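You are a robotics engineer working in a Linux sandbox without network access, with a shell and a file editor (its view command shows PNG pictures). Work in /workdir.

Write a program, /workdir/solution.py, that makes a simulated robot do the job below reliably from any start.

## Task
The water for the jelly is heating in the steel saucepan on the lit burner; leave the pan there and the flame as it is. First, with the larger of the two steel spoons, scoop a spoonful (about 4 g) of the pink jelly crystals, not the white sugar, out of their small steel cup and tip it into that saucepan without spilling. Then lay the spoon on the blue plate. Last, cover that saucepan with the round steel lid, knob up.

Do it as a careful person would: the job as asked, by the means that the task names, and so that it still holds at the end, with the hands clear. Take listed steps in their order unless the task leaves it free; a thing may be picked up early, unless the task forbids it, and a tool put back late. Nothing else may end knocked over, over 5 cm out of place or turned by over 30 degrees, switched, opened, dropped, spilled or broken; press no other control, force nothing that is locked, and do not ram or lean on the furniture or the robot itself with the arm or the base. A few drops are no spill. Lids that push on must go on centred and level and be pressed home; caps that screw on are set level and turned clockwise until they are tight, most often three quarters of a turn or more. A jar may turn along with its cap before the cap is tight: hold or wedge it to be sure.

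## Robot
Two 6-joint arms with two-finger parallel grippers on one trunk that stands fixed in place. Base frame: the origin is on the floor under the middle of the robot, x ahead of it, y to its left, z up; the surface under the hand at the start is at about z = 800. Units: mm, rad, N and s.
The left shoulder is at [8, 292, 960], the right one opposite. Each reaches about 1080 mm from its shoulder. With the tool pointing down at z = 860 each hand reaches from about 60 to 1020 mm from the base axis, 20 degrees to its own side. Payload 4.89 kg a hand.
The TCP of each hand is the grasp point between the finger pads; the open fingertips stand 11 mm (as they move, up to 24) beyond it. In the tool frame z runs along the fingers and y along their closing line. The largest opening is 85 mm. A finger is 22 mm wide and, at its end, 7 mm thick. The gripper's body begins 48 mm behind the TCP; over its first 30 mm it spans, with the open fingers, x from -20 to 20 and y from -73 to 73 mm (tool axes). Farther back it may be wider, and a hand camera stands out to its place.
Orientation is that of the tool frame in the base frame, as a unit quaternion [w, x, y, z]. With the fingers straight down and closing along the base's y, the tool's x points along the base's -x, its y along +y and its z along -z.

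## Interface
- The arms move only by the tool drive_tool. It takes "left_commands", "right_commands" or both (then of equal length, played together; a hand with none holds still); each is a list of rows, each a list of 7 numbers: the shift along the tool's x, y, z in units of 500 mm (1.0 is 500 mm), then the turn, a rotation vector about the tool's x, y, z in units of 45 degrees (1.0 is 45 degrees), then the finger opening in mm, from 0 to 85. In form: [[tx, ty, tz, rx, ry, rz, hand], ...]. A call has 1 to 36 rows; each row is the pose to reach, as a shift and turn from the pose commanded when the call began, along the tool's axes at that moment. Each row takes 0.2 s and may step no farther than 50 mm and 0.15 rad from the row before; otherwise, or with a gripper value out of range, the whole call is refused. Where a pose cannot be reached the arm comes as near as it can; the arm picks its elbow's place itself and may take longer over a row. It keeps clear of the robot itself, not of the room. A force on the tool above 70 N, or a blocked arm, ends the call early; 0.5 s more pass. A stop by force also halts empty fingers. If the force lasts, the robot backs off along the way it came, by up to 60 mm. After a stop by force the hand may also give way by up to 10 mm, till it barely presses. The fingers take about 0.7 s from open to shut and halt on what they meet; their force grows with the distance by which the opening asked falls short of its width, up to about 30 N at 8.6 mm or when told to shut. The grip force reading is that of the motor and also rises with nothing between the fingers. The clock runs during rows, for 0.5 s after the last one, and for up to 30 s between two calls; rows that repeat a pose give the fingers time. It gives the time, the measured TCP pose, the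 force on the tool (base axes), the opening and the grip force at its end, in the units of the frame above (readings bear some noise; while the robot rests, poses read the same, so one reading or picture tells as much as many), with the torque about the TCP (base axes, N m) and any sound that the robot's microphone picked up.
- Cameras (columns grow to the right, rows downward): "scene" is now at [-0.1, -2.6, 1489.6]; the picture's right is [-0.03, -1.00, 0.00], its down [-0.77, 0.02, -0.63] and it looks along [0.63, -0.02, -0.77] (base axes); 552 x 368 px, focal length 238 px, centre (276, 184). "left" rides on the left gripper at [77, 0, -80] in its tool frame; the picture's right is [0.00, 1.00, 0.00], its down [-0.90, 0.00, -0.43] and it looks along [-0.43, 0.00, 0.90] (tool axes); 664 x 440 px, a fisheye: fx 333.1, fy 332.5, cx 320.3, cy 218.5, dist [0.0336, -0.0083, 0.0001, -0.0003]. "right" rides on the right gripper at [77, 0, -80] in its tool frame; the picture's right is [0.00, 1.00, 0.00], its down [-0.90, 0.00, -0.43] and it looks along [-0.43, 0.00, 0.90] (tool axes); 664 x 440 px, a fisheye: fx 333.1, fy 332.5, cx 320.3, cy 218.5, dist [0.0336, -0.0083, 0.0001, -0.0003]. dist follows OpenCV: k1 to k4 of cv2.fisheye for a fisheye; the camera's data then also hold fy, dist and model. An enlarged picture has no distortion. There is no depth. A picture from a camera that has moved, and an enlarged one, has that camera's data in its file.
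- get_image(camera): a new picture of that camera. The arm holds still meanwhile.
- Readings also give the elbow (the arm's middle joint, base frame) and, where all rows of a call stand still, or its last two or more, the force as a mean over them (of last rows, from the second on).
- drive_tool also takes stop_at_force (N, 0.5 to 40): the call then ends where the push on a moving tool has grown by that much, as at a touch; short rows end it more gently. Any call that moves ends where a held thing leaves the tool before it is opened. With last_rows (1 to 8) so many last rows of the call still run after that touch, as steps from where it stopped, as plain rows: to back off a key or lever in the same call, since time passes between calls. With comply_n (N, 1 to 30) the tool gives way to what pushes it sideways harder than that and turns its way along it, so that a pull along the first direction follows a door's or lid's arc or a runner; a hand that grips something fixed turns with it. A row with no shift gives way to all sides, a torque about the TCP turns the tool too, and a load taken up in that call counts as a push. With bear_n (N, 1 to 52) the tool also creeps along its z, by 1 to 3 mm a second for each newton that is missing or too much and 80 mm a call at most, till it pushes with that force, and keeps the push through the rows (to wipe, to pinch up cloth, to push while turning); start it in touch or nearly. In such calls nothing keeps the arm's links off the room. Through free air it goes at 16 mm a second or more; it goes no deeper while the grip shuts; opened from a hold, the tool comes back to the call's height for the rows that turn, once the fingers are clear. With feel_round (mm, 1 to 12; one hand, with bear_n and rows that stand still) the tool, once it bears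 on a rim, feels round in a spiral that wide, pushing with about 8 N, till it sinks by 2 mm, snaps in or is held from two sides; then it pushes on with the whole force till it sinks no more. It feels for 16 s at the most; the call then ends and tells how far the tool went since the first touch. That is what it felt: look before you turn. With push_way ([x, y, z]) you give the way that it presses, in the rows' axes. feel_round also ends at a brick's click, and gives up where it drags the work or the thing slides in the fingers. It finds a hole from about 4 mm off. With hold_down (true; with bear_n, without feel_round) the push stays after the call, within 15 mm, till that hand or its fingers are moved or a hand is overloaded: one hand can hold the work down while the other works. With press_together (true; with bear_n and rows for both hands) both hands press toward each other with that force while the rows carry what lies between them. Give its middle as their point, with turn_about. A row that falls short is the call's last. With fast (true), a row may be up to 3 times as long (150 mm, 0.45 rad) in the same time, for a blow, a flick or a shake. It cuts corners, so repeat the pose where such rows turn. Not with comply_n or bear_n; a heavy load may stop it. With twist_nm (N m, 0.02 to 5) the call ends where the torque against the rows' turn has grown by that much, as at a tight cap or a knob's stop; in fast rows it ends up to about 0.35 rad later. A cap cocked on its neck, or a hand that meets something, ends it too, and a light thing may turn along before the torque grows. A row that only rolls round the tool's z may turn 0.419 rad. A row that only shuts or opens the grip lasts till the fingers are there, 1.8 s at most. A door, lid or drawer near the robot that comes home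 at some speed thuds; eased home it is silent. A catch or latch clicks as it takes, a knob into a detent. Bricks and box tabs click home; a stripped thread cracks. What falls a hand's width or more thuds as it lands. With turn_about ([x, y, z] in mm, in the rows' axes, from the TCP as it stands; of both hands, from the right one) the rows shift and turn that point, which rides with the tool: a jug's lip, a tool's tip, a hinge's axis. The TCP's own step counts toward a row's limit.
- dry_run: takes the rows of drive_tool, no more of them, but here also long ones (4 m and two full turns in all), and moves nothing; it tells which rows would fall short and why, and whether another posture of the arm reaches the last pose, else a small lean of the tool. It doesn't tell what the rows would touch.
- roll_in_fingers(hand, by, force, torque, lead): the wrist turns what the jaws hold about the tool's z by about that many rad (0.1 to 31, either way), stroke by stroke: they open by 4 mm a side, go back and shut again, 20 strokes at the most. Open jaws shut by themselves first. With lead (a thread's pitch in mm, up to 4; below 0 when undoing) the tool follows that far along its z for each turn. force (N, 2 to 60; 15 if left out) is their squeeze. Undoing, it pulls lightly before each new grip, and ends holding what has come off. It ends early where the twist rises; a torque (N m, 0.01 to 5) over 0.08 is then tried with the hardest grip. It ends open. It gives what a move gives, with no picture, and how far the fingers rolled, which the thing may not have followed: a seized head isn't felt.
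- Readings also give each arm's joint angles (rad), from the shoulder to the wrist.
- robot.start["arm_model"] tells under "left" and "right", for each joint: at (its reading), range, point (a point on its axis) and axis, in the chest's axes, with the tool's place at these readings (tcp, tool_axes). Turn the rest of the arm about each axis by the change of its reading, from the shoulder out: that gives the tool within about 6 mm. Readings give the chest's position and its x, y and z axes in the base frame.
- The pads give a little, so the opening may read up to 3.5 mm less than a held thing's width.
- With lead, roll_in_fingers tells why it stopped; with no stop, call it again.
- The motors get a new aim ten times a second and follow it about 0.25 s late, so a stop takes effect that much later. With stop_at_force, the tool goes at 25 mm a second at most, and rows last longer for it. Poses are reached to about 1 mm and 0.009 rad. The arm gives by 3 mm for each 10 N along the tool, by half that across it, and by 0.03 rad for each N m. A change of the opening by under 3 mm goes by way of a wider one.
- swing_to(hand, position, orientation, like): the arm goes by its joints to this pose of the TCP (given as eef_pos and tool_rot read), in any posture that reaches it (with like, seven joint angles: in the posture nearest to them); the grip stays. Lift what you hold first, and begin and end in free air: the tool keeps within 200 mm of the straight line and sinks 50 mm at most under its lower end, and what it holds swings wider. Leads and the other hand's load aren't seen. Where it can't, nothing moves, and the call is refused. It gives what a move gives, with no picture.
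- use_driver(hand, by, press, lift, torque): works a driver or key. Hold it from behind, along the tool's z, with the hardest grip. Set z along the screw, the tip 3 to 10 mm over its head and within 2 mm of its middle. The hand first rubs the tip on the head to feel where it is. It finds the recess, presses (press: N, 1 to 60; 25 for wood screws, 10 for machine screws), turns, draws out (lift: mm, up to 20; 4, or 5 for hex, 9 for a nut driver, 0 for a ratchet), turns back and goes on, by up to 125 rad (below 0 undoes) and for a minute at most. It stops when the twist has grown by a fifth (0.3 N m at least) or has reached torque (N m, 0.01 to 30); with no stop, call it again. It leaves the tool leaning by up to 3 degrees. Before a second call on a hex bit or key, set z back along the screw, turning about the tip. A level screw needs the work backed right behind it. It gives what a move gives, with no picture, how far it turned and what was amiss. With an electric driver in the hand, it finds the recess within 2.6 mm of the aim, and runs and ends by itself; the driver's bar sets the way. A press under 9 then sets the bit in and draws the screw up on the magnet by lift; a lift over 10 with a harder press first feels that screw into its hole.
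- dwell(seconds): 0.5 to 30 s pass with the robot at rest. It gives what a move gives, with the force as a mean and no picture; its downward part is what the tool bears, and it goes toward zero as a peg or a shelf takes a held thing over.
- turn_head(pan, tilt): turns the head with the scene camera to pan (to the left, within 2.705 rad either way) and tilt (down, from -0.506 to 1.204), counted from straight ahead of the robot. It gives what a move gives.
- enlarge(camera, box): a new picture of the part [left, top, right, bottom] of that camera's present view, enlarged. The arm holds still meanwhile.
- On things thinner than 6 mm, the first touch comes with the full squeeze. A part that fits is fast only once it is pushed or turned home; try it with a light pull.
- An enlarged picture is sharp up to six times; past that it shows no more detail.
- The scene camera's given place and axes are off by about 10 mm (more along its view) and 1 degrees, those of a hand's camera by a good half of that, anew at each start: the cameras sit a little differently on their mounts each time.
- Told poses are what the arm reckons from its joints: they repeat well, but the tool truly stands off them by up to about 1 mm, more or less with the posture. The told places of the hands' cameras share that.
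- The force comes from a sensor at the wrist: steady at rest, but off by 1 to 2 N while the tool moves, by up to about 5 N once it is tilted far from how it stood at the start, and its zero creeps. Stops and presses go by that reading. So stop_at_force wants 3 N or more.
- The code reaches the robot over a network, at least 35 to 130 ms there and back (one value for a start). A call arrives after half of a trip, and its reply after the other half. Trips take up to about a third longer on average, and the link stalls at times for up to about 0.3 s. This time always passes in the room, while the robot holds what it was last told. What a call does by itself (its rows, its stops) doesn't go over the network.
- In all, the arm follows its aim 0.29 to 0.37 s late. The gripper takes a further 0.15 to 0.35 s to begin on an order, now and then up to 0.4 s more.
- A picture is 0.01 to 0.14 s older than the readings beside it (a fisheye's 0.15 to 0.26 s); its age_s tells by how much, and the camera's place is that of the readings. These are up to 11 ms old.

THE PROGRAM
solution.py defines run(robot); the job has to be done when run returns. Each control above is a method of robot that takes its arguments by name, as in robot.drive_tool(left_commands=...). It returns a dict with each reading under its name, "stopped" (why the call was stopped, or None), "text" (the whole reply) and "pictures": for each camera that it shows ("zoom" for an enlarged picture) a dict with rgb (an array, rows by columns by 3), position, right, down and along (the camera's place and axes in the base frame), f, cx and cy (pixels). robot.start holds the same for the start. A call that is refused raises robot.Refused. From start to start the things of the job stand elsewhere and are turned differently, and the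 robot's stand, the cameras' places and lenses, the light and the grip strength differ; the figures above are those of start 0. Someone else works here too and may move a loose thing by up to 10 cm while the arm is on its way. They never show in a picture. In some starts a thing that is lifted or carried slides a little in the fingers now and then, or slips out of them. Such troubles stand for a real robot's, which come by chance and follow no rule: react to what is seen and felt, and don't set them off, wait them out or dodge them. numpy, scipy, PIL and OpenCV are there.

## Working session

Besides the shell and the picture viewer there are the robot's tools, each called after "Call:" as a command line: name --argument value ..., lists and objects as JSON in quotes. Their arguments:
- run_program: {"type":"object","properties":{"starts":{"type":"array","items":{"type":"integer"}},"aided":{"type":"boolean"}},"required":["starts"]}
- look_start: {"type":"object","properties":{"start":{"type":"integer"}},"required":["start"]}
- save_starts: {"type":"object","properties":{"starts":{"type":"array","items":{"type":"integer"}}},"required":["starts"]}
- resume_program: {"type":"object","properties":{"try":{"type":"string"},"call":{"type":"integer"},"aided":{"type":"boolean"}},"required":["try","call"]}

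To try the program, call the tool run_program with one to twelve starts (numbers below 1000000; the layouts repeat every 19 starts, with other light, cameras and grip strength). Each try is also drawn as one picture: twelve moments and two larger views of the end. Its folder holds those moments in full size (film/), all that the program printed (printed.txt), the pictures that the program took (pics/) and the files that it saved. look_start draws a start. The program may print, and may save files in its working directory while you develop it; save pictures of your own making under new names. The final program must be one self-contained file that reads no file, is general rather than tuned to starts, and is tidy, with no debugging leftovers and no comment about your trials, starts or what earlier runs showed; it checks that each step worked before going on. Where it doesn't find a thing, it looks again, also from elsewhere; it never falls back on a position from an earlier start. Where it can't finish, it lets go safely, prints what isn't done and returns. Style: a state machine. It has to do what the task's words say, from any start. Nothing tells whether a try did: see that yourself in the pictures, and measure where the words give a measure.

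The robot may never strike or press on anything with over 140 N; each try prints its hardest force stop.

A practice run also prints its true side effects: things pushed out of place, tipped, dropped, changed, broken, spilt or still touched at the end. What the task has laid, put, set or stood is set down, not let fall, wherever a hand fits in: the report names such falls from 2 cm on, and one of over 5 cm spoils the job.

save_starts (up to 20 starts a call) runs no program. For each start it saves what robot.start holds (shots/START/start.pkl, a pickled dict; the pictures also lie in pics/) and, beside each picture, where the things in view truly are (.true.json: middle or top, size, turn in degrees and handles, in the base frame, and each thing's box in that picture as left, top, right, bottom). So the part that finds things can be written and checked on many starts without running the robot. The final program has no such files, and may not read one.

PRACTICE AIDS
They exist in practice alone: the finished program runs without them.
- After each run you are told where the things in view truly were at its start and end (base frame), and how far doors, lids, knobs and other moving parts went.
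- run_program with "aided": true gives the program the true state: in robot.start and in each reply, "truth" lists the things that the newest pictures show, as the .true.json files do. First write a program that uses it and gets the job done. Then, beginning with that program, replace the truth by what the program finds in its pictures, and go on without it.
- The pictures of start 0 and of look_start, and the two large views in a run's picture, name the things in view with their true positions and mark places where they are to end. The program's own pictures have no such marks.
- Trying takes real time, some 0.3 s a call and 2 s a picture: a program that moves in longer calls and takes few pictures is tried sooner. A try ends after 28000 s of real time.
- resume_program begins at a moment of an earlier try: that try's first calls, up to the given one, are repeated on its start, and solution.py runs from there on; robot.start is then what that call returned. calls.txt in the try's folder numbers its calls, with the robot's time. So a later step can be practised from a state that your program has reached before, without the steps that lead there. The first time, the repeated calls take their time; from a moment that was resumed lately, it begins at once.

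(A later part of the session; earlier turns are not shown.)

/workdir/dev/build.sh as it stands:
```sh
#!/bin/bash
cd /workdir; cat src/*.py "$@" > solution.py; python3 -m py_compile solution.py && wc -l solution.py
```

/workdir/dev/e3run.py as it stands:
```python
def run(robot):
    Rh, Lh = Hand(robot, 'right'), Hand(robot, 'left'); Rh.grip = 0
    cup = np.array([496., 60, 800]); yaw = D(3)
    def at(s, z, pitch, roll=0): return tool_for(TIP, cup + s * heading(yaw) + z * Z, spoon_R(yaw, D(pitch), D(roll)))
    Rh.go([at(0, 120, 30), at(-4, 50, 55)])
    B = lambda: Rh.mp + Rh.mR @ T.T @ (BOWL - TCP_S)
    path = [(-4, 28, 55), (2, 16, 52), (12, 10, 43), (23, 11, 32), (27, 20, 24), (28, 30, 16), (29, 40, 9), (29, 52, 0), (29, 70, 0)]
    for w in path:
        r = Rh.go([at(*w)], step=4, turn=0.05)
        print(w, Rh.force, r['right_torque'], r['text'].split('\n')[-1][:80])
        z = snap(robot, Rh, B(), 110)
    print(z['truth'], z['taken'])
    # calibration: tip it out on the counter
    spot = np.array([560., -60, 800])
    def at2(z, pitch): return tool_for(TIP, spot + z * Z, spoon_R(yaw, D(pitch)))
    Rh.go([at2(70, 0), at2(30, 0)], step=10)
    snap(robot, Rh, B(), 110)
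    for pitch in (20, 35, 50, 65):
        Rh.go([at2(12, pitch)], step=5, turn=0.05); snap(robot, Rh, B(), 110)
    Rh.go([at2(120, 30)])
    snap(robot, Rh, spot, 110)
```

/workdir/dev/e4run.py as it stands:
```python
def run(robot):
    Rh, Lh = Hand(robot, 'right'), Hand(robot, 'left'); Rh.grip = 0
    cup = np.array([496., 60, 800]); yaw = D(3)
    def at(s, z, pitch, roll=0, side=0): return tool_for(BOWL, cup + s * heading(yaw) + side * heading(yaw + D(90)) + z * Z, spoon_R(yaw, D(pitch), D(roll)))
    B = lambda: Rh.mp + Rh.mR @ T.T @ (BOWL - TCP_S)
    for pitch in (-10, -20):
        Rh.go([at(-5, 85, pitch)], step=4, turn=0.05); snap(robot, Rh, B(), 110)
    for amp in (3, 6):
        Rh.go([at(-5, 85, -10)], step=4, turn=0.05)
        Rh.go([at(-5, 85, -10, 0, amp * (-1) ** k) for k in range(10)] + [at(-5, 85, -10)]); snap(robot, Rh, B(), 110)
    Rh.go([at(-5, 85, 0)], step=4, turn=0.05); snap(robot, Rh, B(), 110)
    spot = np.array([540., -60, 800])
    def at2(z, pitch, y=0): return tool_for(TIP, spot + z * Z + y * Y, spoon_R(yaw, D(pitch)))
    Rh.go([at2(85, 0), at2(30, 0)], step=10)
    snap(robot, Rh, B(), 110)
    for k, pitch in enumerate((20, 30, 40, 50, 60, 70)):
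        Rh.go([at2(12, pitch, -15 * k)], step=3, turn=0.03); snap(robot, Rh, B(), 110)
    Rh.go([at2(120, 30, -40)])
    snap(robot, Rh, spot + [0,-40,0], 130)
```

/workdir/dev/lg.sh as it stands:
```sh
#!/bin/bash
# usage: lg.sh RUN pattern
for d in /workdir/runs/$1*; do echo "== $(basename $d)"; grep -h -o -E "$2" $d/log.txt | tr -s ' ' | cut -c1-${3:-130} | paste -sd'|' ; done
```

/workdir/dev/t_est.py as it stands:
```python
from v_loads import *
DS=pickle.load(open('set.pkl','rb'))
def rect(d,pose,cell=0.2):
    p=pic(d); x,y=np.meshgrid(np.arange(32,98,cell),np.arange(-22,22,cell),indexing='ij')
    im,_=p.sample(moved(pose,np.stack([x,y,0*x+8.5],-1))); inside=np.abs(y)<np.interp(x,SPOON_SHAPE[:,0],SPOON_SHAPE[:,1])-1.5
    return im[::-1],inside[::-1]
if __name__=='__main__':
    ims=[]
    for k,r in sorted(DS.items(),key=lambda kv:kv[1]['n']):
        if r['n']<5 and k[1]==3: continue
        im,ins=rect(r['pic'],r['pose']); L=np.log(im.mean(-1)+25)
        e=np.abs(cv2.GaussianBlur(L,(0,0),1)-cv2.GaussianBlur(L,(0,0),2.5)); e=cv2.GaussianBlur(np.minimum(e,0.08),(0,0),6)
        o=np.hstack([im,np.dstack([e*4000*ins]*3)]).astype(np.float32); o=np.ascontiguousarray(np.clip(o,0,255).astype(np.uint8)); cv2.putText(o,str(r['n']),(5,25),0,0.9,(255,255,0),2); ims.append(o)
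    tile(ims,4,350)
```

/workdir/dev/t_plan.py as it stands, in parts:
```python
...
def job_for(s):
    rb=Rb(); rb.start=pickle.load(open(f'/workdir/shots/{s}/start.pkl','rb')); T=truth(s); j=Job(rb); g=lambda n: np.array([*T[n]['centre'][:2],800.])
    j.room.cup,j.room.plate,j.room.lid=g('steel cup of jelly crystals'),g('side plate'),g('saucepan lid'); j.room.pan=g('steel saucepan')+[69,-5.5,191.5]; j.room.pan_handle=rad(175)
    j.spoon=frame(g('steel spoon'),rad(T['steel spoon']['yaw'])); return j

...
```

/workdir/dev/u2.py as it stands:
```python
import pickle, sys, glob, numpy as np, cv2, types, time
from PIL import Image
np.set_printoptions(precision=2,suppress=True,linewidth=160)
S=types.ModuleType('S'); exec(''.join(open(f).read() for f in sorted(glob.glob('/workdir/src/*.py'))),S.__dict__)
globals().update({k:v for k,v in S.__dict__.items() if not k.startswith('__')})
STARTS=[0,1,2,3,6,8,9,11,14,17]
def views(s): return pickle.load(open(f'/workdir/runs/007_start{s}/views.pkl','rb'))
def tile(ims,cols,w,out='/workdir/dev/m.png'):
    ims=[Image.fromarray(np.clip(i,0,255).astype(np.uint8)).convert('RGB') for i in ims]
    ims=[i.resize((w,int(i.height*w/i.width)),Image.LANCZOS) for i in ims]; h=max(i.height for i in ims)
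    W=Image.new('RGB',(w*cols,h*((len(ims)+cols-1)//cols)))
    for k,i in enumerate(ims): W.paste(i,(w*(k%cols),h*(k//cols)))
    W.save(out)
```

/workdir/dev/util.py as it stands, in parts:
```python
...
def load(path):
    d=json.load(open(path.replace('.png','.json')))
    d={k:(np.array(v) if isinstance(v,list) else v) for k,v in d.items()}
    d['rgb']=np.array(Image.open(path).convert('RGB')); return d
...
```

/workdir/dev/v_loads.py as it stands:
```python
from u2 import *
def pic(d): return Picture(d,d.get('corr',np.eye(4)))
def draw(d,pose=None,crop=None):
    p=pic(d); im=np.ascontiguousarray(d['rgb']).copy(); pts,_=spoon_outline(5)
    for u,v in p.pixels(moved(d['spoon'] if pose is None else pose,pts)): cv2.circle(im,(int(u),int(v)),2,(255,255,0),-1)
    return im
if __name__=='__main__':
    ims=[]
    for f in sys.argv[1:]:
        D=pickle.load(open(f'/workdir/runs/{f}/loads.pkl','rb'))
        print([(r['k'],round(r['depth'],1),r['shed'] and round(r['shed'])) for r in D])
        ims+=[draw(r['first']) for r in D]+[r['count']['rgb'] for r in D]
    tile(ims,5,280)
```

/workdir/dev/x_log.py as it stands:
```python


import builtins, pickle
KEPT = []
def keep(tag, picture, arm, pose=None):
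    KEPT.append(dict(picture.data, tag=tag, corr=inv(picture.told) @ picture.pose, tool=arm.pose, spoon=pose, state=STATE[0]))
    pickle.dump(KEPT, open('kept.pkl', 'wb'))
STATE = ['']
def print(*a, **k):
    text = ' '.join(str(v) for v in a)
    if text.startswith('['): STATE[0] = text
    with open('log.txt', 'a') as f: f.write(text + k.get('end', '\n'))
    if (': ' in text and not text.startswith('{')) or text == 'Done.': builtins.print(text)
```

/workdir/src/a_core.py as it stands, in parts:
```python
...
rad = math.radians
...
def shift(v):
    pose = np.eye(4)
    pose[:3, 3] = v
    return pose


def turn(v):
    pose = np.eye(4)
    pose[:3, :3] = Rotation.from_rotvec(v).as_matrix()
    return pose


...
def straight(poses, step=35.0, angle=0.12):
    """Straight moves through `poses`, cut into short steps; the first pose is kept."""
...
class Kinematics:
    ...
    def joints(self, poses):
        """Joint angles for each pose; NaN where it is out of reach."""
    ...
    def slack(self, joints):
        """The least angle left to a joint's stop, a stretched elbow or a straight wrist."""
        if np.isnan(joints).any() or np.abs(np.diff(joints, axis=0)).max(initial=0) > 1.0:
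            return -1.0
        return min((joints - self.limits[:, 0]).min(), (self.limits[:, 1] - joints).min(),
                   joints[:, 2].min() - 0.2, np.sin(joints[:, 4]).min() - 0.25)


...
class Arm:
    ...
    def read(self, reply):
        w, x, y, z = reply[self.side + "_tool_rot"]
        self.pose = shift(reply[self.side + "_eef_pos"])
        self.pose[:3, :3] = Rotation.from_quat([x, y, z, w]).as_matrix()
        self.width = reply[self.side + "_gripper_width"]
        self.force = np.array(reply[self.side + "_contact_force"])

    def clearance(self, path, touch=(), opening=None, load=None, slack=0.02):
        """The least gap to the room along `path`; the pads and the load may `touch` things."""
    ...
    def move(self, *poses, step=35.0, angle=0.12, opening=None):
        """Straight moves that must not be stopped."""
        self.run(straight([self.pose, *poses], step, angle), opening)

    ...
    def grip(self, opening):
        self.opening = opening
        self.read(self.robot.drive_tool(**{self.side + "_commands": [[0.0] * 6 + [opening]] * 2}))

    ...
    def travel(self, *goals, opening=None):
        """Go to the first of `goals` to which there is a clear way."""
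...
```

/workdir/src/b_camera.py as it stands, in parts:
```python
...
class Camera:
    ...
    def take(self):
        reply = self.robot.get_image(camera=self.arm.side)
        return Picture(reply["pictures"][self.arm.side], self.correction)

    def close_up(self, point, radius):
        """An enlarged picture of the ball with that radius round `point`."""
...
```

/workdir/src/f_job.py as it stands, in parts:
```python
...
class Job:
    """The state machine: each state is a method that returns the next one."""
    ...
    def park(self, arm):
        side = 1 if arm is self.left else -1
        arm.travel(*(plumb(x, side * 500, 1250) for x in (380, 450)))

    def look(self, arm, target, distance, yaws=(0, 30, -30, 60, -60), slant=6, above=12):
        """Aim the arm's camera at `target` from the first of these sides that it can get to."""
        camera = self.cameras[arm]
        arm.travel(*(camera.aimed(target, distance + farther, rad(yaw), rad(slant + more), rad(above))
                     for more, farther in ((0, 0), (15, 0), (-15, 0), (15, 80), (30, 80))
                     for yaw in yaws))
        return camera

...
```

Call:
run_program --starts '[38,39,44,45,47,49]'

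```text
start 38: the program ran to its end; ended at 208 s after 92 calls; force stops 0; side effects: none; picture: runs/012_start38/film.png
truly, at the start (base frame, mm): steel spoon middle [485.0, -45.0, 809.0], turned 3.0 degrees; steel cup of jelly crystals middle [496.0, 60.0, 821.0], turned 147.0 degrees; steel saucepan middle [797.0, 6.0, 970.0], turned 175.0 degrees; side plate middle [467.0, -272.0, 810.0], turned -16.0 degrees; saucepan lid middle [493.0, 371.0, 816.0], turned -9.0 degrees
truly, at the end (base frame, mm): steel spoon middle [464.0, -272.0, 822.0], turned 80.0 degrees; steel cup of jelly crystals middle [496.0, 60.0, 821.0], turned 147.0 degrees; steel saucepan middle [797.0, 6.0, 970.0], turned 175.0 degrees; side plate middle [467.0, -272.0, 810.0], turned -16.0 degrees; saucepan lid middle [865.0, 2.0, 1006.0], turned 81.0 degrees
truly, parts that move: left burner knob turns from 0 (shut) to 140 (open) degrees: 90 at the start, 90 to 90 on the way, 90 at the end; right burner knob turns from 0 (shut) to 140 (open) degrees: 0 at the start, 0 to 0 on the way, 0 at the end; right crockery cupboard door turns from 0 (shut) to 108 (open) degrees: 0 at the start, 0 to 0 on the way, 0 at the end
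Done.

start 39: the program ran to its end; ended at 263 s after 115 calls; force stops 0; side effects: none; picture: runs/012_start39/film.png
truly, at the start (base frame, mm): steel spoon middle [601.0, -66.0, 809.0], turned 26.0 degrees; steel cup of jelly crystals middle [649.0, 79.0, 821.0], turned 169.0 degrees; steel saucepan middle [847.0, 6.0, 970.0], turned 175.0 degrees; side plate middle [575.0, -282.0, 810.0], turned 145.0 degrees; saucepan lid middle [528.0, 299.0, 816.0], turned -44.0 degrees
truly, at the end (base frame, mm): steel spoon middle [574.0, -282.0, 822.0], turned 79.0 degrees; steel cup of jelly crystals middle [649.0, 79.0, 821.0], turned 169.0 degrees; steel saucepan middle [847.0, 6.0, 970.0], turned 175.0 degrees; side plate middle [575.0, -282.0, 810.0], turned 145.0 degrees; saucepan lid middle [915.0, 3.0, 1006.0], turned 16.0 degrees
truly, parts that move: left burner knob turns from 0 (shut) to 140 (open) degrees: 90 at the start, 90 to 90 on the way, 90 at the end; right burner knob turns from 0 (shut) to 140 (open) degrees: 0 at the start, 0 to 0 on the way, 0 at the end; right crockery cupboard door turns from 0 (shut) to 108 (open) degrees: 0 at the start, 0 to 0 on the way, 0 at the end
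cover: left arm: the arm fell short
Done.

start 44: the program ran to its end; ended at 406 s after 195 calls; force stops 0; side effects: pan lid was dropped, not set down; picture: runs/012_start44/film.png
truly, at the start (base frame, mm): steel spoon middle [636.0, 19.0, 809.0], turned -3.0 degrees; steel cup of jelly crystals middle [462.0, 103.0, 821.0], turned -129.0 degrees; steel saucepan middle [847.0, 6.0, 970.0], turned 175.0 degrees; side plate middle [619.0, -133.0, 810.0], turned 94.0 degrees; saucepan lid middle [515.0, 364.0, 816.0], turned 91.0 degrees
truly, at the end (base frame, mm): steel spoon middle [617.0, -133.0, 822.0], turned 79.0 degrees; steel cup of jelly crystals middle [462.0, 103.0, 821.0], turned -129.0 degrees; steel saucepan middle [847.0, 6.0, 970.0], turned 175.0 degrees; side plate middle [619.0, -133.0, 810.0], turned 94.0 degrees; saucepan lid middle [900.0, 188.0, 842.0], turned 45.0 degrees
truly, parts that move: left burner knob turns from 0 (shut) to 140 (open) degrees: 90 at the start, 90 to 90 on the way, 90 at the end; right burner knob turns from 0 (shut) to 140 (open) degrees: 0 at the start, 0 to 0 on the way, 0 at the end; right crockery cupboard door turns from 0 (shut) to 108 (open) degrees: 0 at the start, 0 to 0 on the way, 0 at the end
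cover: the lid is not in the fingers as it was
cover: the lid is not in the fingers as it was
cover: the lid is not in the fingers as it was
survey: left arm: what it held has slipped out
survey: the lid is not to be seen
survey: the lid is not to be seen
survey: the lid is not to be seen
survey: the lid is not to be seen
survey: the lid is not to be seen
Not done: cover the pan

start 45: the program ran to its end; ended at 200 s after 92 calls; force stops 0; side effects: none; picture: runs/012_start45/film.png
truly, at the start (base frame, mm): steel spoon middle [523.0, 26.0, 809.0], turned 159.0 degrees; steel cup of jelly crystals middle [466.0, 154.0, 821.0], turned -177.0 degrees; steel saucepan middle [797.0, 56.0, 970.0], turned 175.0 degrees; side plate middle [544.0, -244.0, 810.0], turned 174.0 degrees; saucepan lid middle [565.0, 309.0, 816.0], turned -91.0 degrees
truly, at the end (base frame, mm): steel spoon middle [542.0, -243.0, 822.0], turned 79.0 degrees; steel cup of jelly crystals middle [466.0, 154.0, 821.0], turned -177.0 degrees; steel saucepan middle [797.0, 56.0, 970.0], turned 175.0 degrees; side plate middle [544.0, -244.0, 810.0], turned 174.0 degrees; saucepan lid middle [864.0, 52.0, 1006.0], turned -22.0 degrees
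truly, parts that move: left burner knob turns from 0 (shut) to 140 (open) degrees: 90 at the start, 90 to 90 on the way, 90 at the end; right burner knob turns from 0 (shut) to 140 (open) degrees: 0 at the start, 0 to 0 on the way, 0 at the end; right crockery cupboard door turns from 0 (shut) to 108 (open) degrees: 0 at the start, 0 to 0 on the way, 0 at the end
Done.

start 47: the program ran to its end; ended at 242 s after 110 calls; force stops 0; side effects: none; picture: runs/012_start47/film.png
truly, at the start (base frame, mm): steel spoon middle [391.0, -94.0, 809.0], turned 5.0 degrees; steel cup of jelly crystals middle [512.0, 36.0, 821.0], turned 162.0 degrees; steel saucepan middle [747.0, -44.0, 970.0], turned 175.0 degrees; side plate middle [405.0, -250.0, 810.0], turned -4.0 degrees; saucepan lid middle [425.0, 241.0, 816.0], turned -127.0 degrees
truly, at the end (base frame, mm): steel spoon middle [405.0, -250.0, 822.0], turned 91.0 degrees; steel cup of jelly crystals middle [512.0, 36.0, 821.0], turned 162.0 degrees; steel saucepan middle [747.0, -44.0, 970.0], turned 175.0 degrees; side plate middle [405.0, -250.0, 810.0], turned -4.0 degrees; saucepan lid middle [815.0, -50.0, 1006.0], turned -7.0 degrees
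truly, parts that move: left burner knob turns from 0 (shut) to 140 (open) degrees: 90 at the start, 90 to 90 on the way, 90 at the end; right burner knob turns from 0 (shut) to 140 (open) degrees: 0 at the start, 0 to 0 on the way, 0 at the end; right crockery cupboard door turns from 0 (shut) to 108 (open) degrees: 0 at the start, 0 to 0 on the way, 0 at the end
Done.

start 49: the program ran to its end; ended at 224 s after 107 calls; force stops 0; side effects: none; picture: runs/012_start49/film.png
truly, at the start (base frame, mm): steel spoon middle [449.0, 41.0, 809.0], turned 173.0 degrees; steel cup of jelly crystals middle [399.0, 165.0, 821.0], turned -55.0 degrees; steel saucepan middle [747.0, 56.0, 970.0], turned 175.0 degrees; side plate middle [462.0, -169.0, 810.0], turned -76.0 degrees; saucepan lid middle [446.0, 372.0, 816.0], turned 107.0 degrees; right burner knob middle [629.0, -302.0, 856.0], turned to 0.0 degrees (shut 0.0, open 140.0); pan support middle [806.0, -301.0, 901.0], turned -90.0 degrees; left burner knob middle [629.0, 53.0, 856.0], turned to 90.0 degrees (shut 0.0, open 140.0); round cake mould middle [695.0, 365.0, 829.0], turned -90.0 degrees; burner head middle [806.0, -301.0, 884.0], turned -90.0 degrees; gas stove middle [805.0, -138.0, 845.0], turned -90.0 degrees; drip tray middle [806.0, -301.0, 884.0], turned -90.0 degrees
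truly, at the end (base frame, mm): steel spoon middle [462.0, -170.0, 822.0], turned 101.0 degrees; steel cup of jelly crystals middle [399.0, 165.0, 821.0], turned -55.0 degrees; steel saucepan middle [747.0, 56.0, 970.0], turned 175.0 degrees; side plate middle [462.0, -169.0, 810.0], turned -76.0 degrees; saucepan lid middle [815.0, 52.0, 1006.0], turned -133.0 degrees
truly, parts that move: right burner knob turns from 0 (shut) to 140 (open) degrees: 0 at the start, 0 to 0 on the way, 0 at the end; left burner knob turns from 0 (shut) to 140 (open) degrees: 90 at the start, 90 to 90 on the way, 90 at the end; right crockery cupboard door turns from 0 (shut) to 108 (open) degrees: 0 at the start, 0 to 0 on the way, 0 at the end
Done.
```

```bash
cd /workdir && dev/lg.sh 012 "aside.*|reached.*|gripped.*|in hand.*|touched.*|lid down.*|cover .*|calibrated.*" 60 | cut -c1-1300; grep -n "" runs/012_start39/calls.txt | sed -n '95,104p'
```

```text
== 012_start38
calibrated [495.8 61. 841.5] [-8. 1. 2.] 0.26|aside -1.58|aside 0.74|reached [-0.16 -0.09 0.57]|gripped 40.0 True 8.3 [-1. -0.4 0.4]|in hand [-1.2 0.5 1.1] [-5. -1. 0.] 0.89 8.3|in hand [-1.2 0.1 1.1] [-5. -1. -0.] 0.84 8.3|in hand [-0. -0.4 1.7] [-5. -1. -0.] 0.82 8.3|in hand [-0.3 -0.2 1.7] [-5. -1. -0.] 0.88 8.3|in hand [0.4 0.2 1.4] [-7. -1. 0.] 0.9 8.3|in hand [-0.1 -0.2 1.7] [-4. -1. -0.] 0.94 8.3|calibrated [493.1 371.6 804.7] [ 1.4 -6. 0.2] 0.22|gripped -59.99999999999999 30.4 [-3.5 -2.7 1.9]|in hand [0.3 0.8 1.5] [0. 0.6 0. ] 1.0 30.4|cover 2.0 29.999999999999996|in hand [0.5 0.7 0.2] [ 0. -0.3 0. ] 0.92 30.4|lid down True [ 0.2 0.1 -1.6] [-1.2 0.1 -1.8]
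== 012_start39
calibrated [647.9 78.9 841.5] [ 2.6 -2.4 0.3] 0.25|aside 0.12|aside -0.09|reached [-0.36 0.01 -0.16]|gripped 25.0 False 8.2 [-0.8 -0.8 1.1]|aside -0.55|aside 0.83|reached [-0.41 -0.47 -0.68]|gripped 40.0 True 8.2 [-0.6 -0.7 0.5]|in hand [-0.1 -0.2 2.3] [-2. -2. -0.] 0.95 8.2|in hand [-0.7 1.2 0.6] [-4. -1. 1.] 0.89 8.2|in hand [0.6 1.6 2. ] [-7. -2. 1.] 0.81 8.2|in hand [0.4 1.6 2.4] [-5. -2. 1.] 0.83 8.2|in hand [0.4 1.7 2.4] [-7. -2. 1.] 0.81 8.2|in hand [0.4 2.1 2.5] [-6. -2. 1.] 0.91 8.2|calibrated [527.5 298.8 804.7] [ 1.1 5.4 -2.1] 0.35|gripped -50.0 31.4 [-1.6 0.6 1.1]|in hand [-1.2 0.2 -0.5] [0. 0.3 0. ] 1.0 31.4|cover 2.0 10.0|cover 2.0 10.0|in hand [-1. 1. -0.3] [0. 0.2 0. ] 0.99 31.4|lid down True [ 0.1 -0.3 -1.2] [ 0.6 0.9 -0.9]
== 012_start44
calibrated [461.2 102.7 841.5] [ 6.5 -2.6 -0.9] 0.29|aside 0.06|aside -0.27|reached [ 0.29 -0.23 -0.22]|gripped 40.0 True 8.4 [-0.3 1. -1. ]|in hand [-1. -0.2 1.8] [-1. -1. -0.] 0.94 8.4|in hand [-1.7 1. 0.2] [-2. -0. 1.] 0.9 8.4|in hand [-0.8 1.6 1.3] [-4. -1. 1.] 0.77 8.4|in hand [-0.8 1.6 1.5] [-4. -1. 1.] 0.84 8.4|in hand [-2.6 1.5 -0.4] [-4. 0. 1.] 0.84 8.0|in hand [-2.1 1.5 -0.6] [-5. 0. 1.] 0.94 8.0|calibrated [513.6 363.2 804.7] [ 3.4 -6.9 9. ] 0.4|gripped -50.0 30.4 [1. 0.7 0.9]|in hand [ 0.8 -0.3 0.2] [-0. -0.3 -0. ] 0.99 30.4|cover 2.0 10.0|in hand [-0.3 0.5 3.4] [-0. -9.6 -0. ] 0.4 30.0|cover 2.0 10.0|in hand [-1.2 0.2 0.2] [ -0. -11.3 -0. ] 0.32 28.0|cover 2.0 10.0|in hand [-0. -1. 0.4] [ -0. -16.3 -0. ] 0.29 25.6|cover the pan
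== 012_start45
calibrated [465.1 154.2 841.5] [ 1.9 4.4 13.7] 0.44|aside -0.26|aside 0.35|reached [ 0.33 -0.07 -0.32]|gripped 40.0 True 8.4 [ 0.5 -0.8 0.7]|in hand [-0.3 0.5 1.9] [-3. -1. 0.] 0.93 8.4|in hand [-1.7 1.2 0.8] [-5. -1. 1.] 0.8 8.4|in hand [-0. 1.3 1.3] [-5. -1. 1.] 0.79 8.4|in hand [-1. 1.3 2.2] [-4. -2. 1.] 0.8 8.4|in hand [-0.8 1.8 1.7] [-6. -1. 1.] 0.82 8.4|in hand [-0.8 1.6 1.9] [-5. -2. 1.] 0.92 8.4|calibrated [564.1 310. 804.7] [-2.1 -1.8 3. ] 0.39|gripped -29.999999999999996 30.8 [-0.8 3.6 0.1]|in hand [0.8 0.2 0.5] [ 0. 0.6 -0. ] 0.99 30.8|cover 2.0 40.0|in hand [ 0.8 1.3 -0. ] [0. 0.3 0. ] 0.98 30.8|lid down True [ 0.2 0.1 -0.5] [0.8 2.5 1.1]
== 012_start47
calibrated [512.4 36.3 841.5] [ 3.9 -2.8 0.7] 0.22|aside -0.8|aside 0.33|reached [-0.3 0.05 -0.36]|gripped 25.0 True 8.4 [-1.6 -1.1 0.1]|in hand [-3.7 0.9 21.6] [ -8. -16. -0.] 0.94 8.4|aside 0.11|aside 0.69|reached [-0.46 0.18 0.06]|gripped 40.0 True 7.9 [-1.9 -1.1 0.4]|in hand [-1.4 0.5 0.9] [-0. -1. 0.] 0.85 7.9|in hand [-8.6 -0.5 -6.8] [-0. 5. -0.] 0.89 7.7|in hand [-7.8 -0.6 -5.3] [ 1. 4. -0.] 0.76 7.7|in hand [-7.3 -1. -5.5] [ 2. 4. -1.] 0.85 7.7|in hand [-7.3 -1. -5.5] [ 2. 4. -1.] 0.86 7.7|in hand [-7.3 -1. -5.1] [ 3. 4. -1.] 0.93 7.7|calibrated [424.9 240.2 804.7] [ 1.4 3.2 -0.9] 0.46|gripped -90.0 31.2 [ 0.4 -0.3 -0.1]|in hand [0. 1. 0.] [ 0. -0. -0.] 1.0 31.2|cover 2.0 29.999999999999996|in hand [ 0.3 -0. -0. ] [ 0. -3.1 -0. ] 0.94 31.2|lid down True [ 0.3 -0.2 -1.8] [-0.6 -0.5 0.7]
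== 012_start49
calibrated [399.6 166.3 841.5] [-5.4 3.8 9.1] 0.3|aside -0.63|aside 0.47|reached [ 0.26 -0.53 -0.1 ]|gripped 10.0 True 8.3 [-0.2 0.2 0.1]|in hand [-12. -0.2 39.9] [ 0. -31. -0.] 0.92 8.3|aside -1.03|aside 0.24|reached [0.29 0.24 0.43]|gripped 40.0 True 8.3 [0.3 0.2 0.4]|in hand [-1. -1.2 1.4] [-0. -1. -1.] 0.94 8.3|in hand [-1.4 -0.4 1.8] [-1. -1. -0.] 0.89 8.3|in hand [0.4 0.1 1.6] [-3. -1. 0.] 0.87 7.9|in hand [0.2 0.3 1.6] [-1. -1. 0.] 0.85 7.9|in hand [-0.1 0.1 1.7] [-1. -1. 0.] 0.89 7.9|in hand [0.2 0.1 1.7] [-1. -1. 0.] 0.94 7.9|calibrated [445.7 372.3 804.7] [-2.8 -1.2 -5.1] 0.39|gripped -70.0 31.3 [-0.9 0.4 -0.2]|in hand [0.8 1.3 1. ] [ 0. -0.6 0. ] 0.99 31.3|cover 2.0 50.0|in hand [1.5 0.8 0.5] [-0. -0.8 -0. ] 0.93 31.3|lid down True [ 0.1 0.2 -1.4] [-1. 1.5 1.4]
95:95 215.2 s drive_tool
96:96 217.3 s drive_tool
97:97 217.5 s get_image
98:98 219.7 s drive_tool
99:99 220.8 s dwell
100:100 224.1 s drive_tool
101:101 224.2 s get_image
102:102 229.5 s drive_tool
103:103 229.7 s get_image
104:104 233.0 s drive_tool
```

View /workdir/runs/012_start44/film.png

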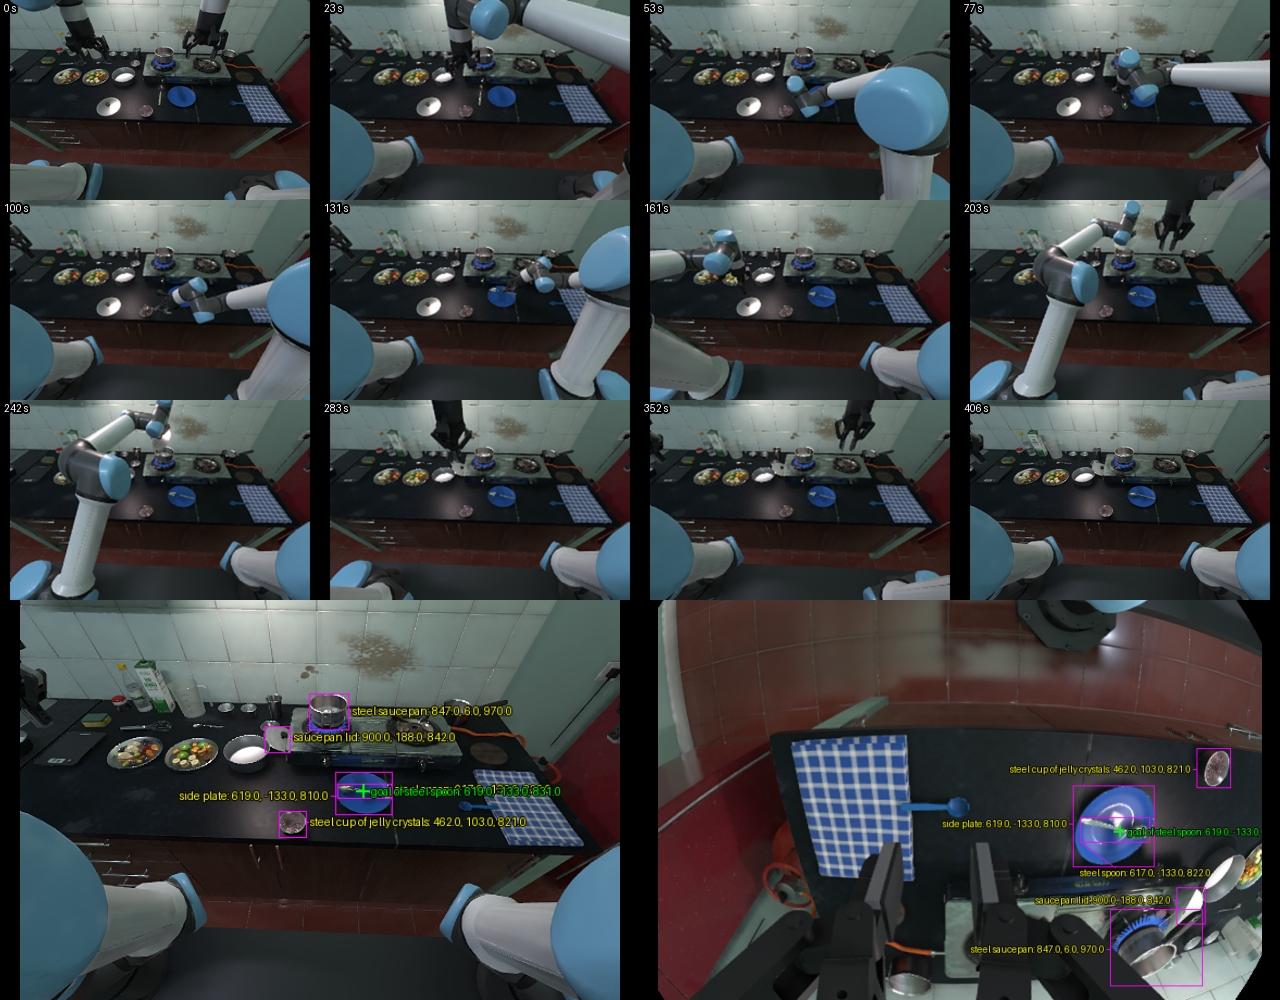

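```bash
cd /workdir && ls runs/012_start44/pics | grep left.png | tr '\n' ' '; cd dev; python3 - <<'EOF'
from u2 import *
fs=sorted(glob.glob('/workdir/runs/012_start44/pics/*left.png'))
print([f[-14:] for f in fs])
tile([np.array(Image.open(f).convert('RGB')) for f in fs[2:8]],3,440)
EOF
sed -n '90,100p' ../runs/012_start39/log.txt; grep -A3 "cover" ../runs/012_start39/log.txt | head -20 | cut -c1-200
```

```text
000_left.png 005_left.png 103_left.png 107_left.png 114_left.png 119_left.png 126_left.png 131_left.png 141_left.png 148_left.png 154_left.png 160_left.png 167_left.png 173_left.png 179_left.png 185_left.png 192_left.png 197_left.png 204_left.png 211_left.png 216_left.png 222_left.png 229_left.png ['s/000_left.png', 's/005_left.png', 's/103_left.png', 's/107_left.png', 's/114_left.png', 's/119_left.png', 's/126_left.png', 's/131_left.png', 's/141_left.png', 's/148_left.png', 's/154_left.png', 's/160_left.png', 's/167_left.png', 's/173_left.png', 's/179_left.png', 's/185_left.png', 's/192_left.png', 's/197_left.png', 's/204_left.png', 's/211_left.png', 's/216_left.png', 's/222_left.png', 's/229_left.png']
[cover] cover 2.0 10.0
cover: left arm: the arm fell short
[recover] [survey] {'cup': (0.55, array([648.,  78.])), 'plate': (0.62, array([ 572., -282.]))}
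[resume] [cover] cover 2.0 10.0
lid in hand [-1.   1.  -0.3] [0.  0.2 0. ] 0.99 31.4
lid down True [ 0.1 -0.3 -1.2] [ 0.6  0.9 -0.9]
[check_lid] measure lid 0.86 [915.    2.5 993.5] [1.  0.2 0. ] 0.56
```

View /workdir/dev/m.png

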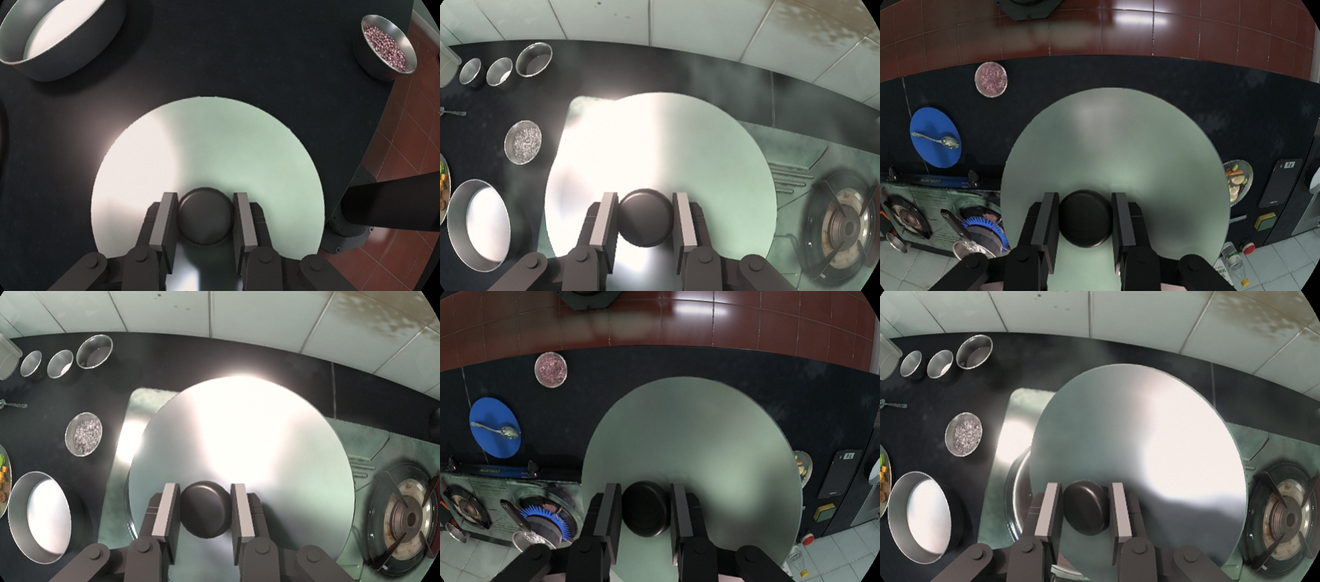

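```bash
cd /workdir/dev && cat > v_bowl.py <<'EOF'
from t_est import *
ims=[]
for f in sorted(sum([glob.glob(f'/workdir/runs/{a}*/kept.pkl') for a in sys.argv[1:]],[])):
    K=[k for k in pickle.load(open(f,'rb')) if k['tag']=='bowl']; w=[i for i,k in enumerate(K) if 'weigh' in k['state']]
    if not w: continue
    for k in K[w[-1]:w[-1]+3]:
        im,ins=rect(k,k['spoon']); im=np.ascontiguousarray(np.clip(im,0,255).astype(np.uint8)); cv2.putText(im,f.split('/')[-2][9:],(2,20),0,0.7,(255,255,0),2); ims.append(im)
tile(ims,9,150)
EOF
python3 v_bowl.py 011 012
```

```text
(no output)
```

View /workdir/dev/m.png

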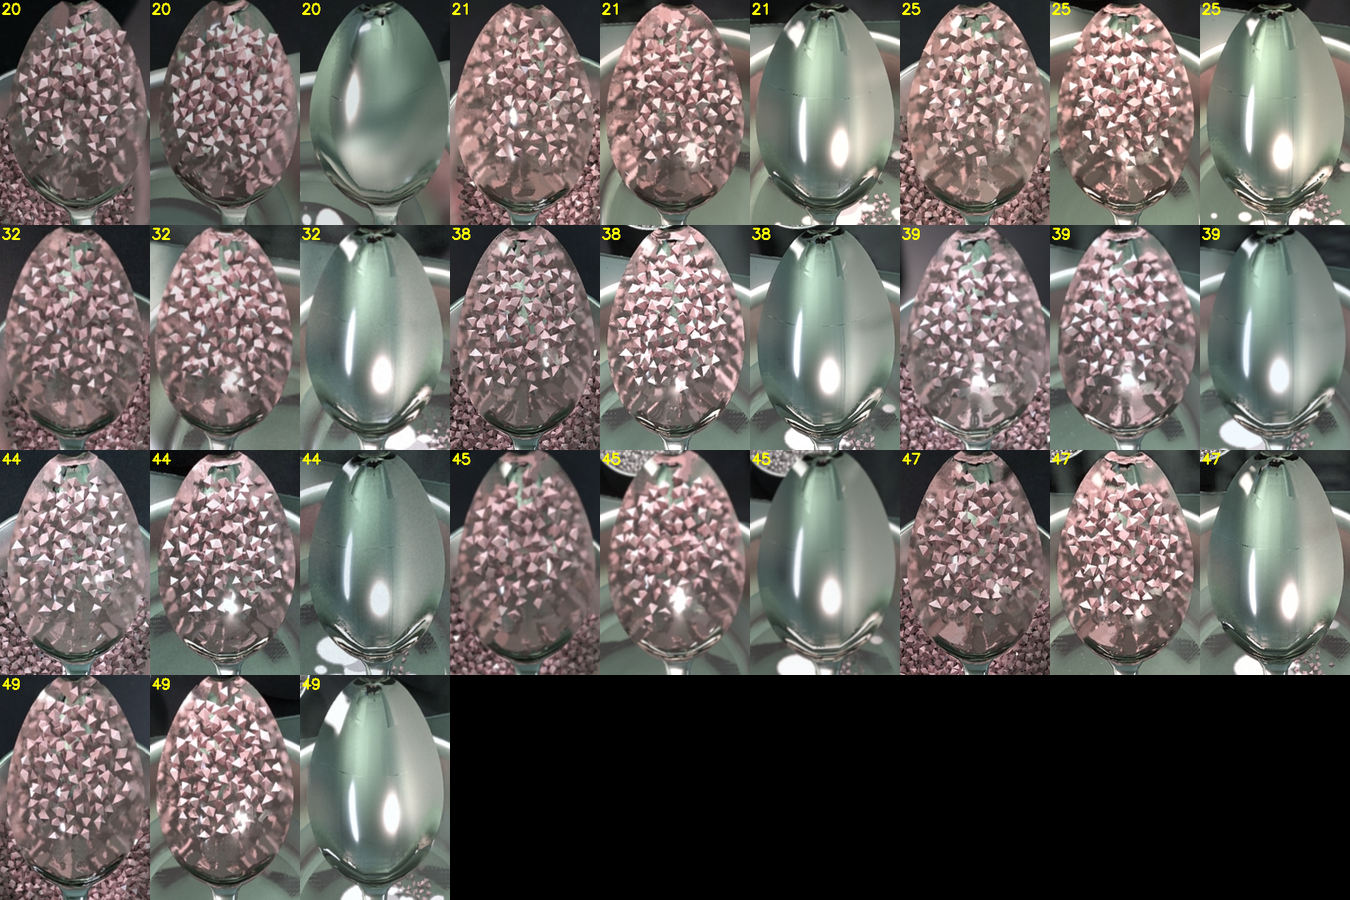

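```bash
cd /workdir && grep -l -i -E "gram| g\b|mass|weigh" runs/*/printed.txt | head; cat dev/count.py | head -30; grep -n -i -E "force|dwell" dev/e4run.py dev/e3run.py | head; cat runs/006_start0/printed.txt | cut -c1-200 | head -30
```

```text
runs/008_start0/printed.txt
runs/009_start19/printed.txt
runs/009_start2/printed.txt
from v_loads import *
def count(rec,show=False):
    p=pic(rec['count']); c=rec['zone']; h=heading(rec['yaw']); n=np.cross(Z,h)
    a,b=np.meshgrid(np.arange(-85,85,.2),np.arange(-42,42,.2))
    im,_=p.sample(c+2*Z+a[...,None]*h+b[...,None]*n); L=im[...,0]
    bg=cv2.morphologyEx(cv2.GaussianBlur(L,(0,0),2),cv2.MORPH_OPEN,np.ones((121,121),np.uint8)); bg=cv2.GaussianBlur(bg,(0,0),25)
    m=((L-bg>22)&(im[...,0]>1.08*im[...,1])|(L-bg>90)).astype(np.uint8)
    k,lab,st,cen=cv2.connectedComponentsWithStats(m); A=st[1:,4]*.04
    return A,im,m,cen[1:]
if __name__=='__main__':
    ims=[]
    for f in sys.argv[1:]:
        D=pickle.load(open(f'/workdir/runs/{f}/loads.pkl','rb'))
        for r in D:
            A,im,m,cen=count(r); A=A[A>1.5]; print(f,r['k'],round(r['depth'],1),r['shed'],len(A),round(A.sum()),np.sort(A).round()[:: max(1,len(A)//12)])
            s=r.get('second',r['first']); o=im.copy(); o[cv2.Canny(m*255,50,150)>0]=(0,255,0)
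            ims.append(np.hstack([cv2.resize(r['first']['rgb'][130:480,200:470],(324,420)),cv2.resize(s['rgb'][130:480,200:470],(324,420)),im]))
    tile(ims,1,1100)
dev/e3run.py:10:        print(w, Rh.force, r['right_torque'], r['text'].split('\n')[-1][:80])
```

```bash
cd /workdir && cat dev/e4run.py | head -60; for r in 002 003 004 005 006; do echo "== $r"; grep -n -i -E "torque|force| g " runs/${r}_start0/printed.txt | cut -c1-220 | head -8; done; ls runs/006_start0 runs/005_start0
```

```text
def run(robot):
    Rh, Lh = Hand(robot, 'right'), Hand(robot, 'left'); Rh.grip = 0
    cup = np.array([496., 60, 800]); yaw = D(3)
    def at(s, z, pitch, roll=0, side=0): return tool_for(BOWL, cup + s * heading(yaw) + side * heading(yaw + D(90)) + z * Z, spoon_R(yaw, D(pitch), D(roll)))
    B = lambda: Rh.mp + Rh.mR @ T.T @ (BOWL - TCP_S)
    for pitch in (-10, -20):
        Rh.go([at(-5, 85, pitch)], step=4, turn=0.05); snap(robot, Rh, B(), 110)
    for amp in (3, 6):
        Rh.go([at(-5, 85, -10)], step=4, turn=0.05)
        Rh.go([at(-5, 85, -10, 0, amp * (-1) ** k) for k in range(10)] + [at(-5, 85, -10)]); snap(robot, Rh, B(), 110)
    Rh.go([at(-5, 85, 0)], step=4, turn=0.05); snap(robot, Rh, B(), 110)
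    spot = np.array([540., -60, 800])
    def at2(z, pitch, y=0): return tool_for(TIP, spot + z * Z + y * Y, spoon_R(yaw, D(pitch)))
    Rh.go([at2(85, 0), at2(30, 0)], step=10)
    snap(robot, Rh, B(), 110)
    for k, pitch in enumerate((20, 30, 40, 50, 60, 70)):
        Rh.go([at2(12, pitch, -15 * k)], step=3, turn=0.03); snap(robot, Rh, B(), 110)
    Rh.go([at2(120, 30, -40)])
    snap(robot, Rh, spot + [0,-40,0], 130)
== 002
7:left_contact_force: [0.2, -0.3, 0.5]
8:left_torque: [0.03, 0.01, 0.0]
10:left_finger_force: 0.0
15:right_contact_force: [0.1, 0.7, -0.1]
16:right_torque: [-0.08, 0.02, 0.05]
18:right_finger_force: 0.0
== 003
== 004
== 005
== 006
runs/005_start0:
calls.txt
film
film.png
pics
printed.txt
solution.py

runs/006_start0:
calls.txt
film
film.png
pics
printed.txt
solution.py
```

```bash
cd /workdir && cat > dev/x_mass.py <<'EOF'


def run(robot):
    import pickle
    job = Job(robot); arm = job.right; room = job.room
    room.pan = np.array([915., 0, 991.5]); cup = np.array([649., 79, 800])
    job.park(job.left)
    grasp = shift((39.5, 0, 55)) @ turn(rad(90) * Z) @ turn(math.pi * Y)
    def at(place, tilt=0):
        return shift(place) @ shift((-42, 0, 42)) @ turn(-rad(tilt) * Y) @ shift((42, 0, -42)) @ grasp
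    def mean(n=8):
        f = [robot.dwell(seconds=0.8)['right_contact_force'][2] for _ in range(n)]
        return np.mean(f), np.std(f)
    def cycles(place, n):
        out = []
        for k in range(n):
            a = mean(); arm.grip(0); arm.move(at(place + 12 * Z), step=3); b = mean()
            arm.move(at(place + 0.5 * Z), step=3); arm.grip(16); c = mean()
            out.append(b[0] - (a[0] + c[0]) / 2)
            builtins.print(np.round([*a, *b, *c], 3), round(out[-1], 3))
        builtins.print('weight', np.mean(out), np.std(out))
    arm.travel(at(cup + 60 * Z), opening=16); arm.move(at(cup), step=8)
    cycles(cup, 5)
    arm.grip(0); arm.move(at(cup + 20 * Z), step=5)
    poses = [at((600, 180, 820), 0), at((560, 180, 805), 28)]
    for k, x in enumerate((560, 540, 590, 525, 570)):
        for t in np.linspace(0, 1, 8):
            tilt = 28 + 72 * (k + t) / 5
            poses.append(at((x + 42, (190 - 200 * t) if k % 2 == 0 else (-10 + 200 * t), 800 + 42 * math.sin(rad(tilt)) * 0 + 8 - 30 * max(0, (tilt - 28) / 72)), tilt))
    poses = [shift((0, 0, 0)) @ p for p in poses]
    builtins.print('slack', arm.model.slack(arm.model.joints(straight(poses))))
    arm.move(*poses, step=10, angle=0.05)
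    arm.move(shift(60 * Z) @ arm.pose, at((650, 180, 860), 0), at(cup + (30, 0, 60)), at(cup + (30, 0, 0.5)), step=10); arm.grip(16)
    cycles(cup + (30, 0, 0), 5)
    arm.move(shift(80 * Z) @ arm.pose); arm.opening = 85
    pics = []
    for c in ((500, 0), (500, 170), (620, 0), (620, 170)):
        cam = job.look(arm, np.array([*c, 800.]), 300); pics.append(cam.close_up(np.array([*c, 800.]), 125).data)
    pics.append(job.look(arm, np.array([560, 90, 800.]), 420).take().data)
    pickle.dump(pics, open('pics.pkl', 'wb'))
EOF
dev/build.sh dev/x_log.py dev/x_mass.py
```

```text
1385 solution.py
```

Call:
run_program --starts '[1]' --aided true

```text
start 1: the program crashed; ended at 3 s after 1 calls; force stops 0; side effects: none; picture: runs/013_start1/film.png
truly, at the start (base frame, mm): steel spoon middle [601.0, -66.0, 809.0], turned 26.0 degrees; steel cup of jelly crystals middle [649.0, 79.0, 821.0], turned 169.0 degrees; steel saucepan middle [847.0, 6.0, 970.0], turned 175.0 degrees; side plate middle [575.0, -282.0, 810.0], turned 145.0 degrees; saucepan lid middle [528.0, 299.0, 816.0], turned -44.0 degrees
truly, at the end (base frame, mm): steel spoon middle [601.0, -66.0, 809.0], turned 26.0 degrees; steel cup of jelly crystals middle [649.0, 79.0, 821.0], turned 169.0 degrees; steel saucepan middle [847.0, 6.0, 970.0], turned 175.0 degrees; side plate middle [575.0, -282.0, 810.0], turned 145.0 degrees; saucepan lid middle [528.0, 299.0, 816.0], turned -44.0 degrees
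Traceback (most recent call last):
  File "solution.py", line 1367, in run
    arm.travel(at(cup + 60 * Z), opening=16); arm.move(at(cup), step=8)
    ~~~~~~~~~~^^^^^^^^^^^^^^^^^^^^^^^^^^^^^^
  File "solution.py", line 382, in travel
    raise Trouble(f"{self.side} arm: no clear way")
<run_path>.Trouble: right arm: no clear way
```

```bash
cd /workdir && python3 - <<'EOF'
s=open('dev/x_mass.py').read()
s=s.replace("np.array([915., 0, 991.5]); cup = np.array([649., 79, 800])","np.array([865., 0, 991.5]); cup = np.array([496., 60, 800])")
s=s.replace("at((600, 180, 820), 0), at((560, 180, 805), 28)","at((560, 240, 820), 0), at((560, 240, 808), 28)").replace("(560, 540, 590, 525, 570)","(520, 545, 495, 570, 480)")
s=s.replace("(190 - 200 * t) if k % 2 == 0 else (-10 + 200 * t)","(240 - 220 * t) if k % 2 == 0 else (20 + 220 * t)")
s=s.replace("at((650, 180, 860), 0), at(cup + (30, 0, 60)), at(cup + (30, 0, 0.5))","at((560, 180, 880), 0), at(cup + (100, -200, 80)), at(cup + (100, -200, 0.5))").replace("cycles(cup + (30, 0, 0), 5)","cycles(cup + (100, -200, 0), 5)")
s=s.replace("((500, 0), (500, 170), (620, 0), (620, 170))","((450, 40), (450, 210), (570, 40), (570, 210))").replace("[560, 90, 800.]","[510, 120, 800.]")
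open('dev/x_mass.py','w').write(s)
EOF
dev/build.sh dev/x_log.py dev/x_mass.py; cd dev; python3 - <<'EOF'
from t_plan import *
j=job_for(0); a=j.right; j.room.cup=None
grasp = shift((39.5, 0, 55)) @ turn(rad(90) * Z) @ turn(math.pi * Y)
def at(place, tilt=0): return shift(place) @ shift((-42, 0, 42)) @ turn(-rad(tilt) * Y) @ shift((42, 0, -42)) @ grasp
for p,t in (((496,60,800),0),((496,60,860),0),((560,240,808),28),((612,20,790),70),((522,20,780),86),((522,240,778),100),((596,-140,800),0),((596,-140,880),0)):
    print(p,t,a.clearance(at(p,t),opening=16),a.model.joints(at(p,t)))
EOF
```

```text
1385 solution.py
(496, 60, 800) 0 30.354373534619686 [[ 0.59  0.59  1.57  2.16  1.57 -0.98]]
(496, 60, 860) 0 53.40048698322505 [[ 0.59  0.52  1.51  2.03  1.57 -0.98]]
(560, 240, 808) 28 51.09745726626939 [[ 0.84  0.84  1.17  2.35  1.93 -0.79]]
(612, 20, 790) 70 27.98931601240035 [[ 0.72  0.79  1.91  3.82  2.24 -1.28]]
(522, 20, 780) 86 -40.29690438383159 [[ 0.91  0.96  1.94  4.36  2.48 -1.48]]
(522, 240, 778) 100 -98.14717314739369 [[ 1.14  1.4   0.93  4.3   2.68 -1.93]]
(596, -140, 800) 0 6.093888407595678 [[ 0.24  0.52  1.69  2.21  1.57 -1.33]]
(596, -140, 880) 0 47.931562086121616 [[ 0.24  0.42  1.6   2.02  1.57 -1.33]]
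```

```bash
cd /workdir && python3 - <<'EOF'
s=open('dev/x_mass.py').read()
s=s.replace("(520, 545, 495, 570, 480)","(480, 505, 530, 560, 590)")
s=s.replace("    poses = [shift((0, 0, 0)) @ p for p in poses]\n","""    for i, p in enumerate(poses):
        while arm.clearance(p, opening=3) < 5 and p[2, 3] < 1050:
            poses[i] = p = shift(5 * Z) @ p
""")
s=s.replace("cup + (100, -200,","cup + (80, -170,")
open('dev/x_mass.py','w').write(s)
EOF
dev/build.sh dev/x_log.py dev/x_mass.py
```

```text
1387 solution.py
```

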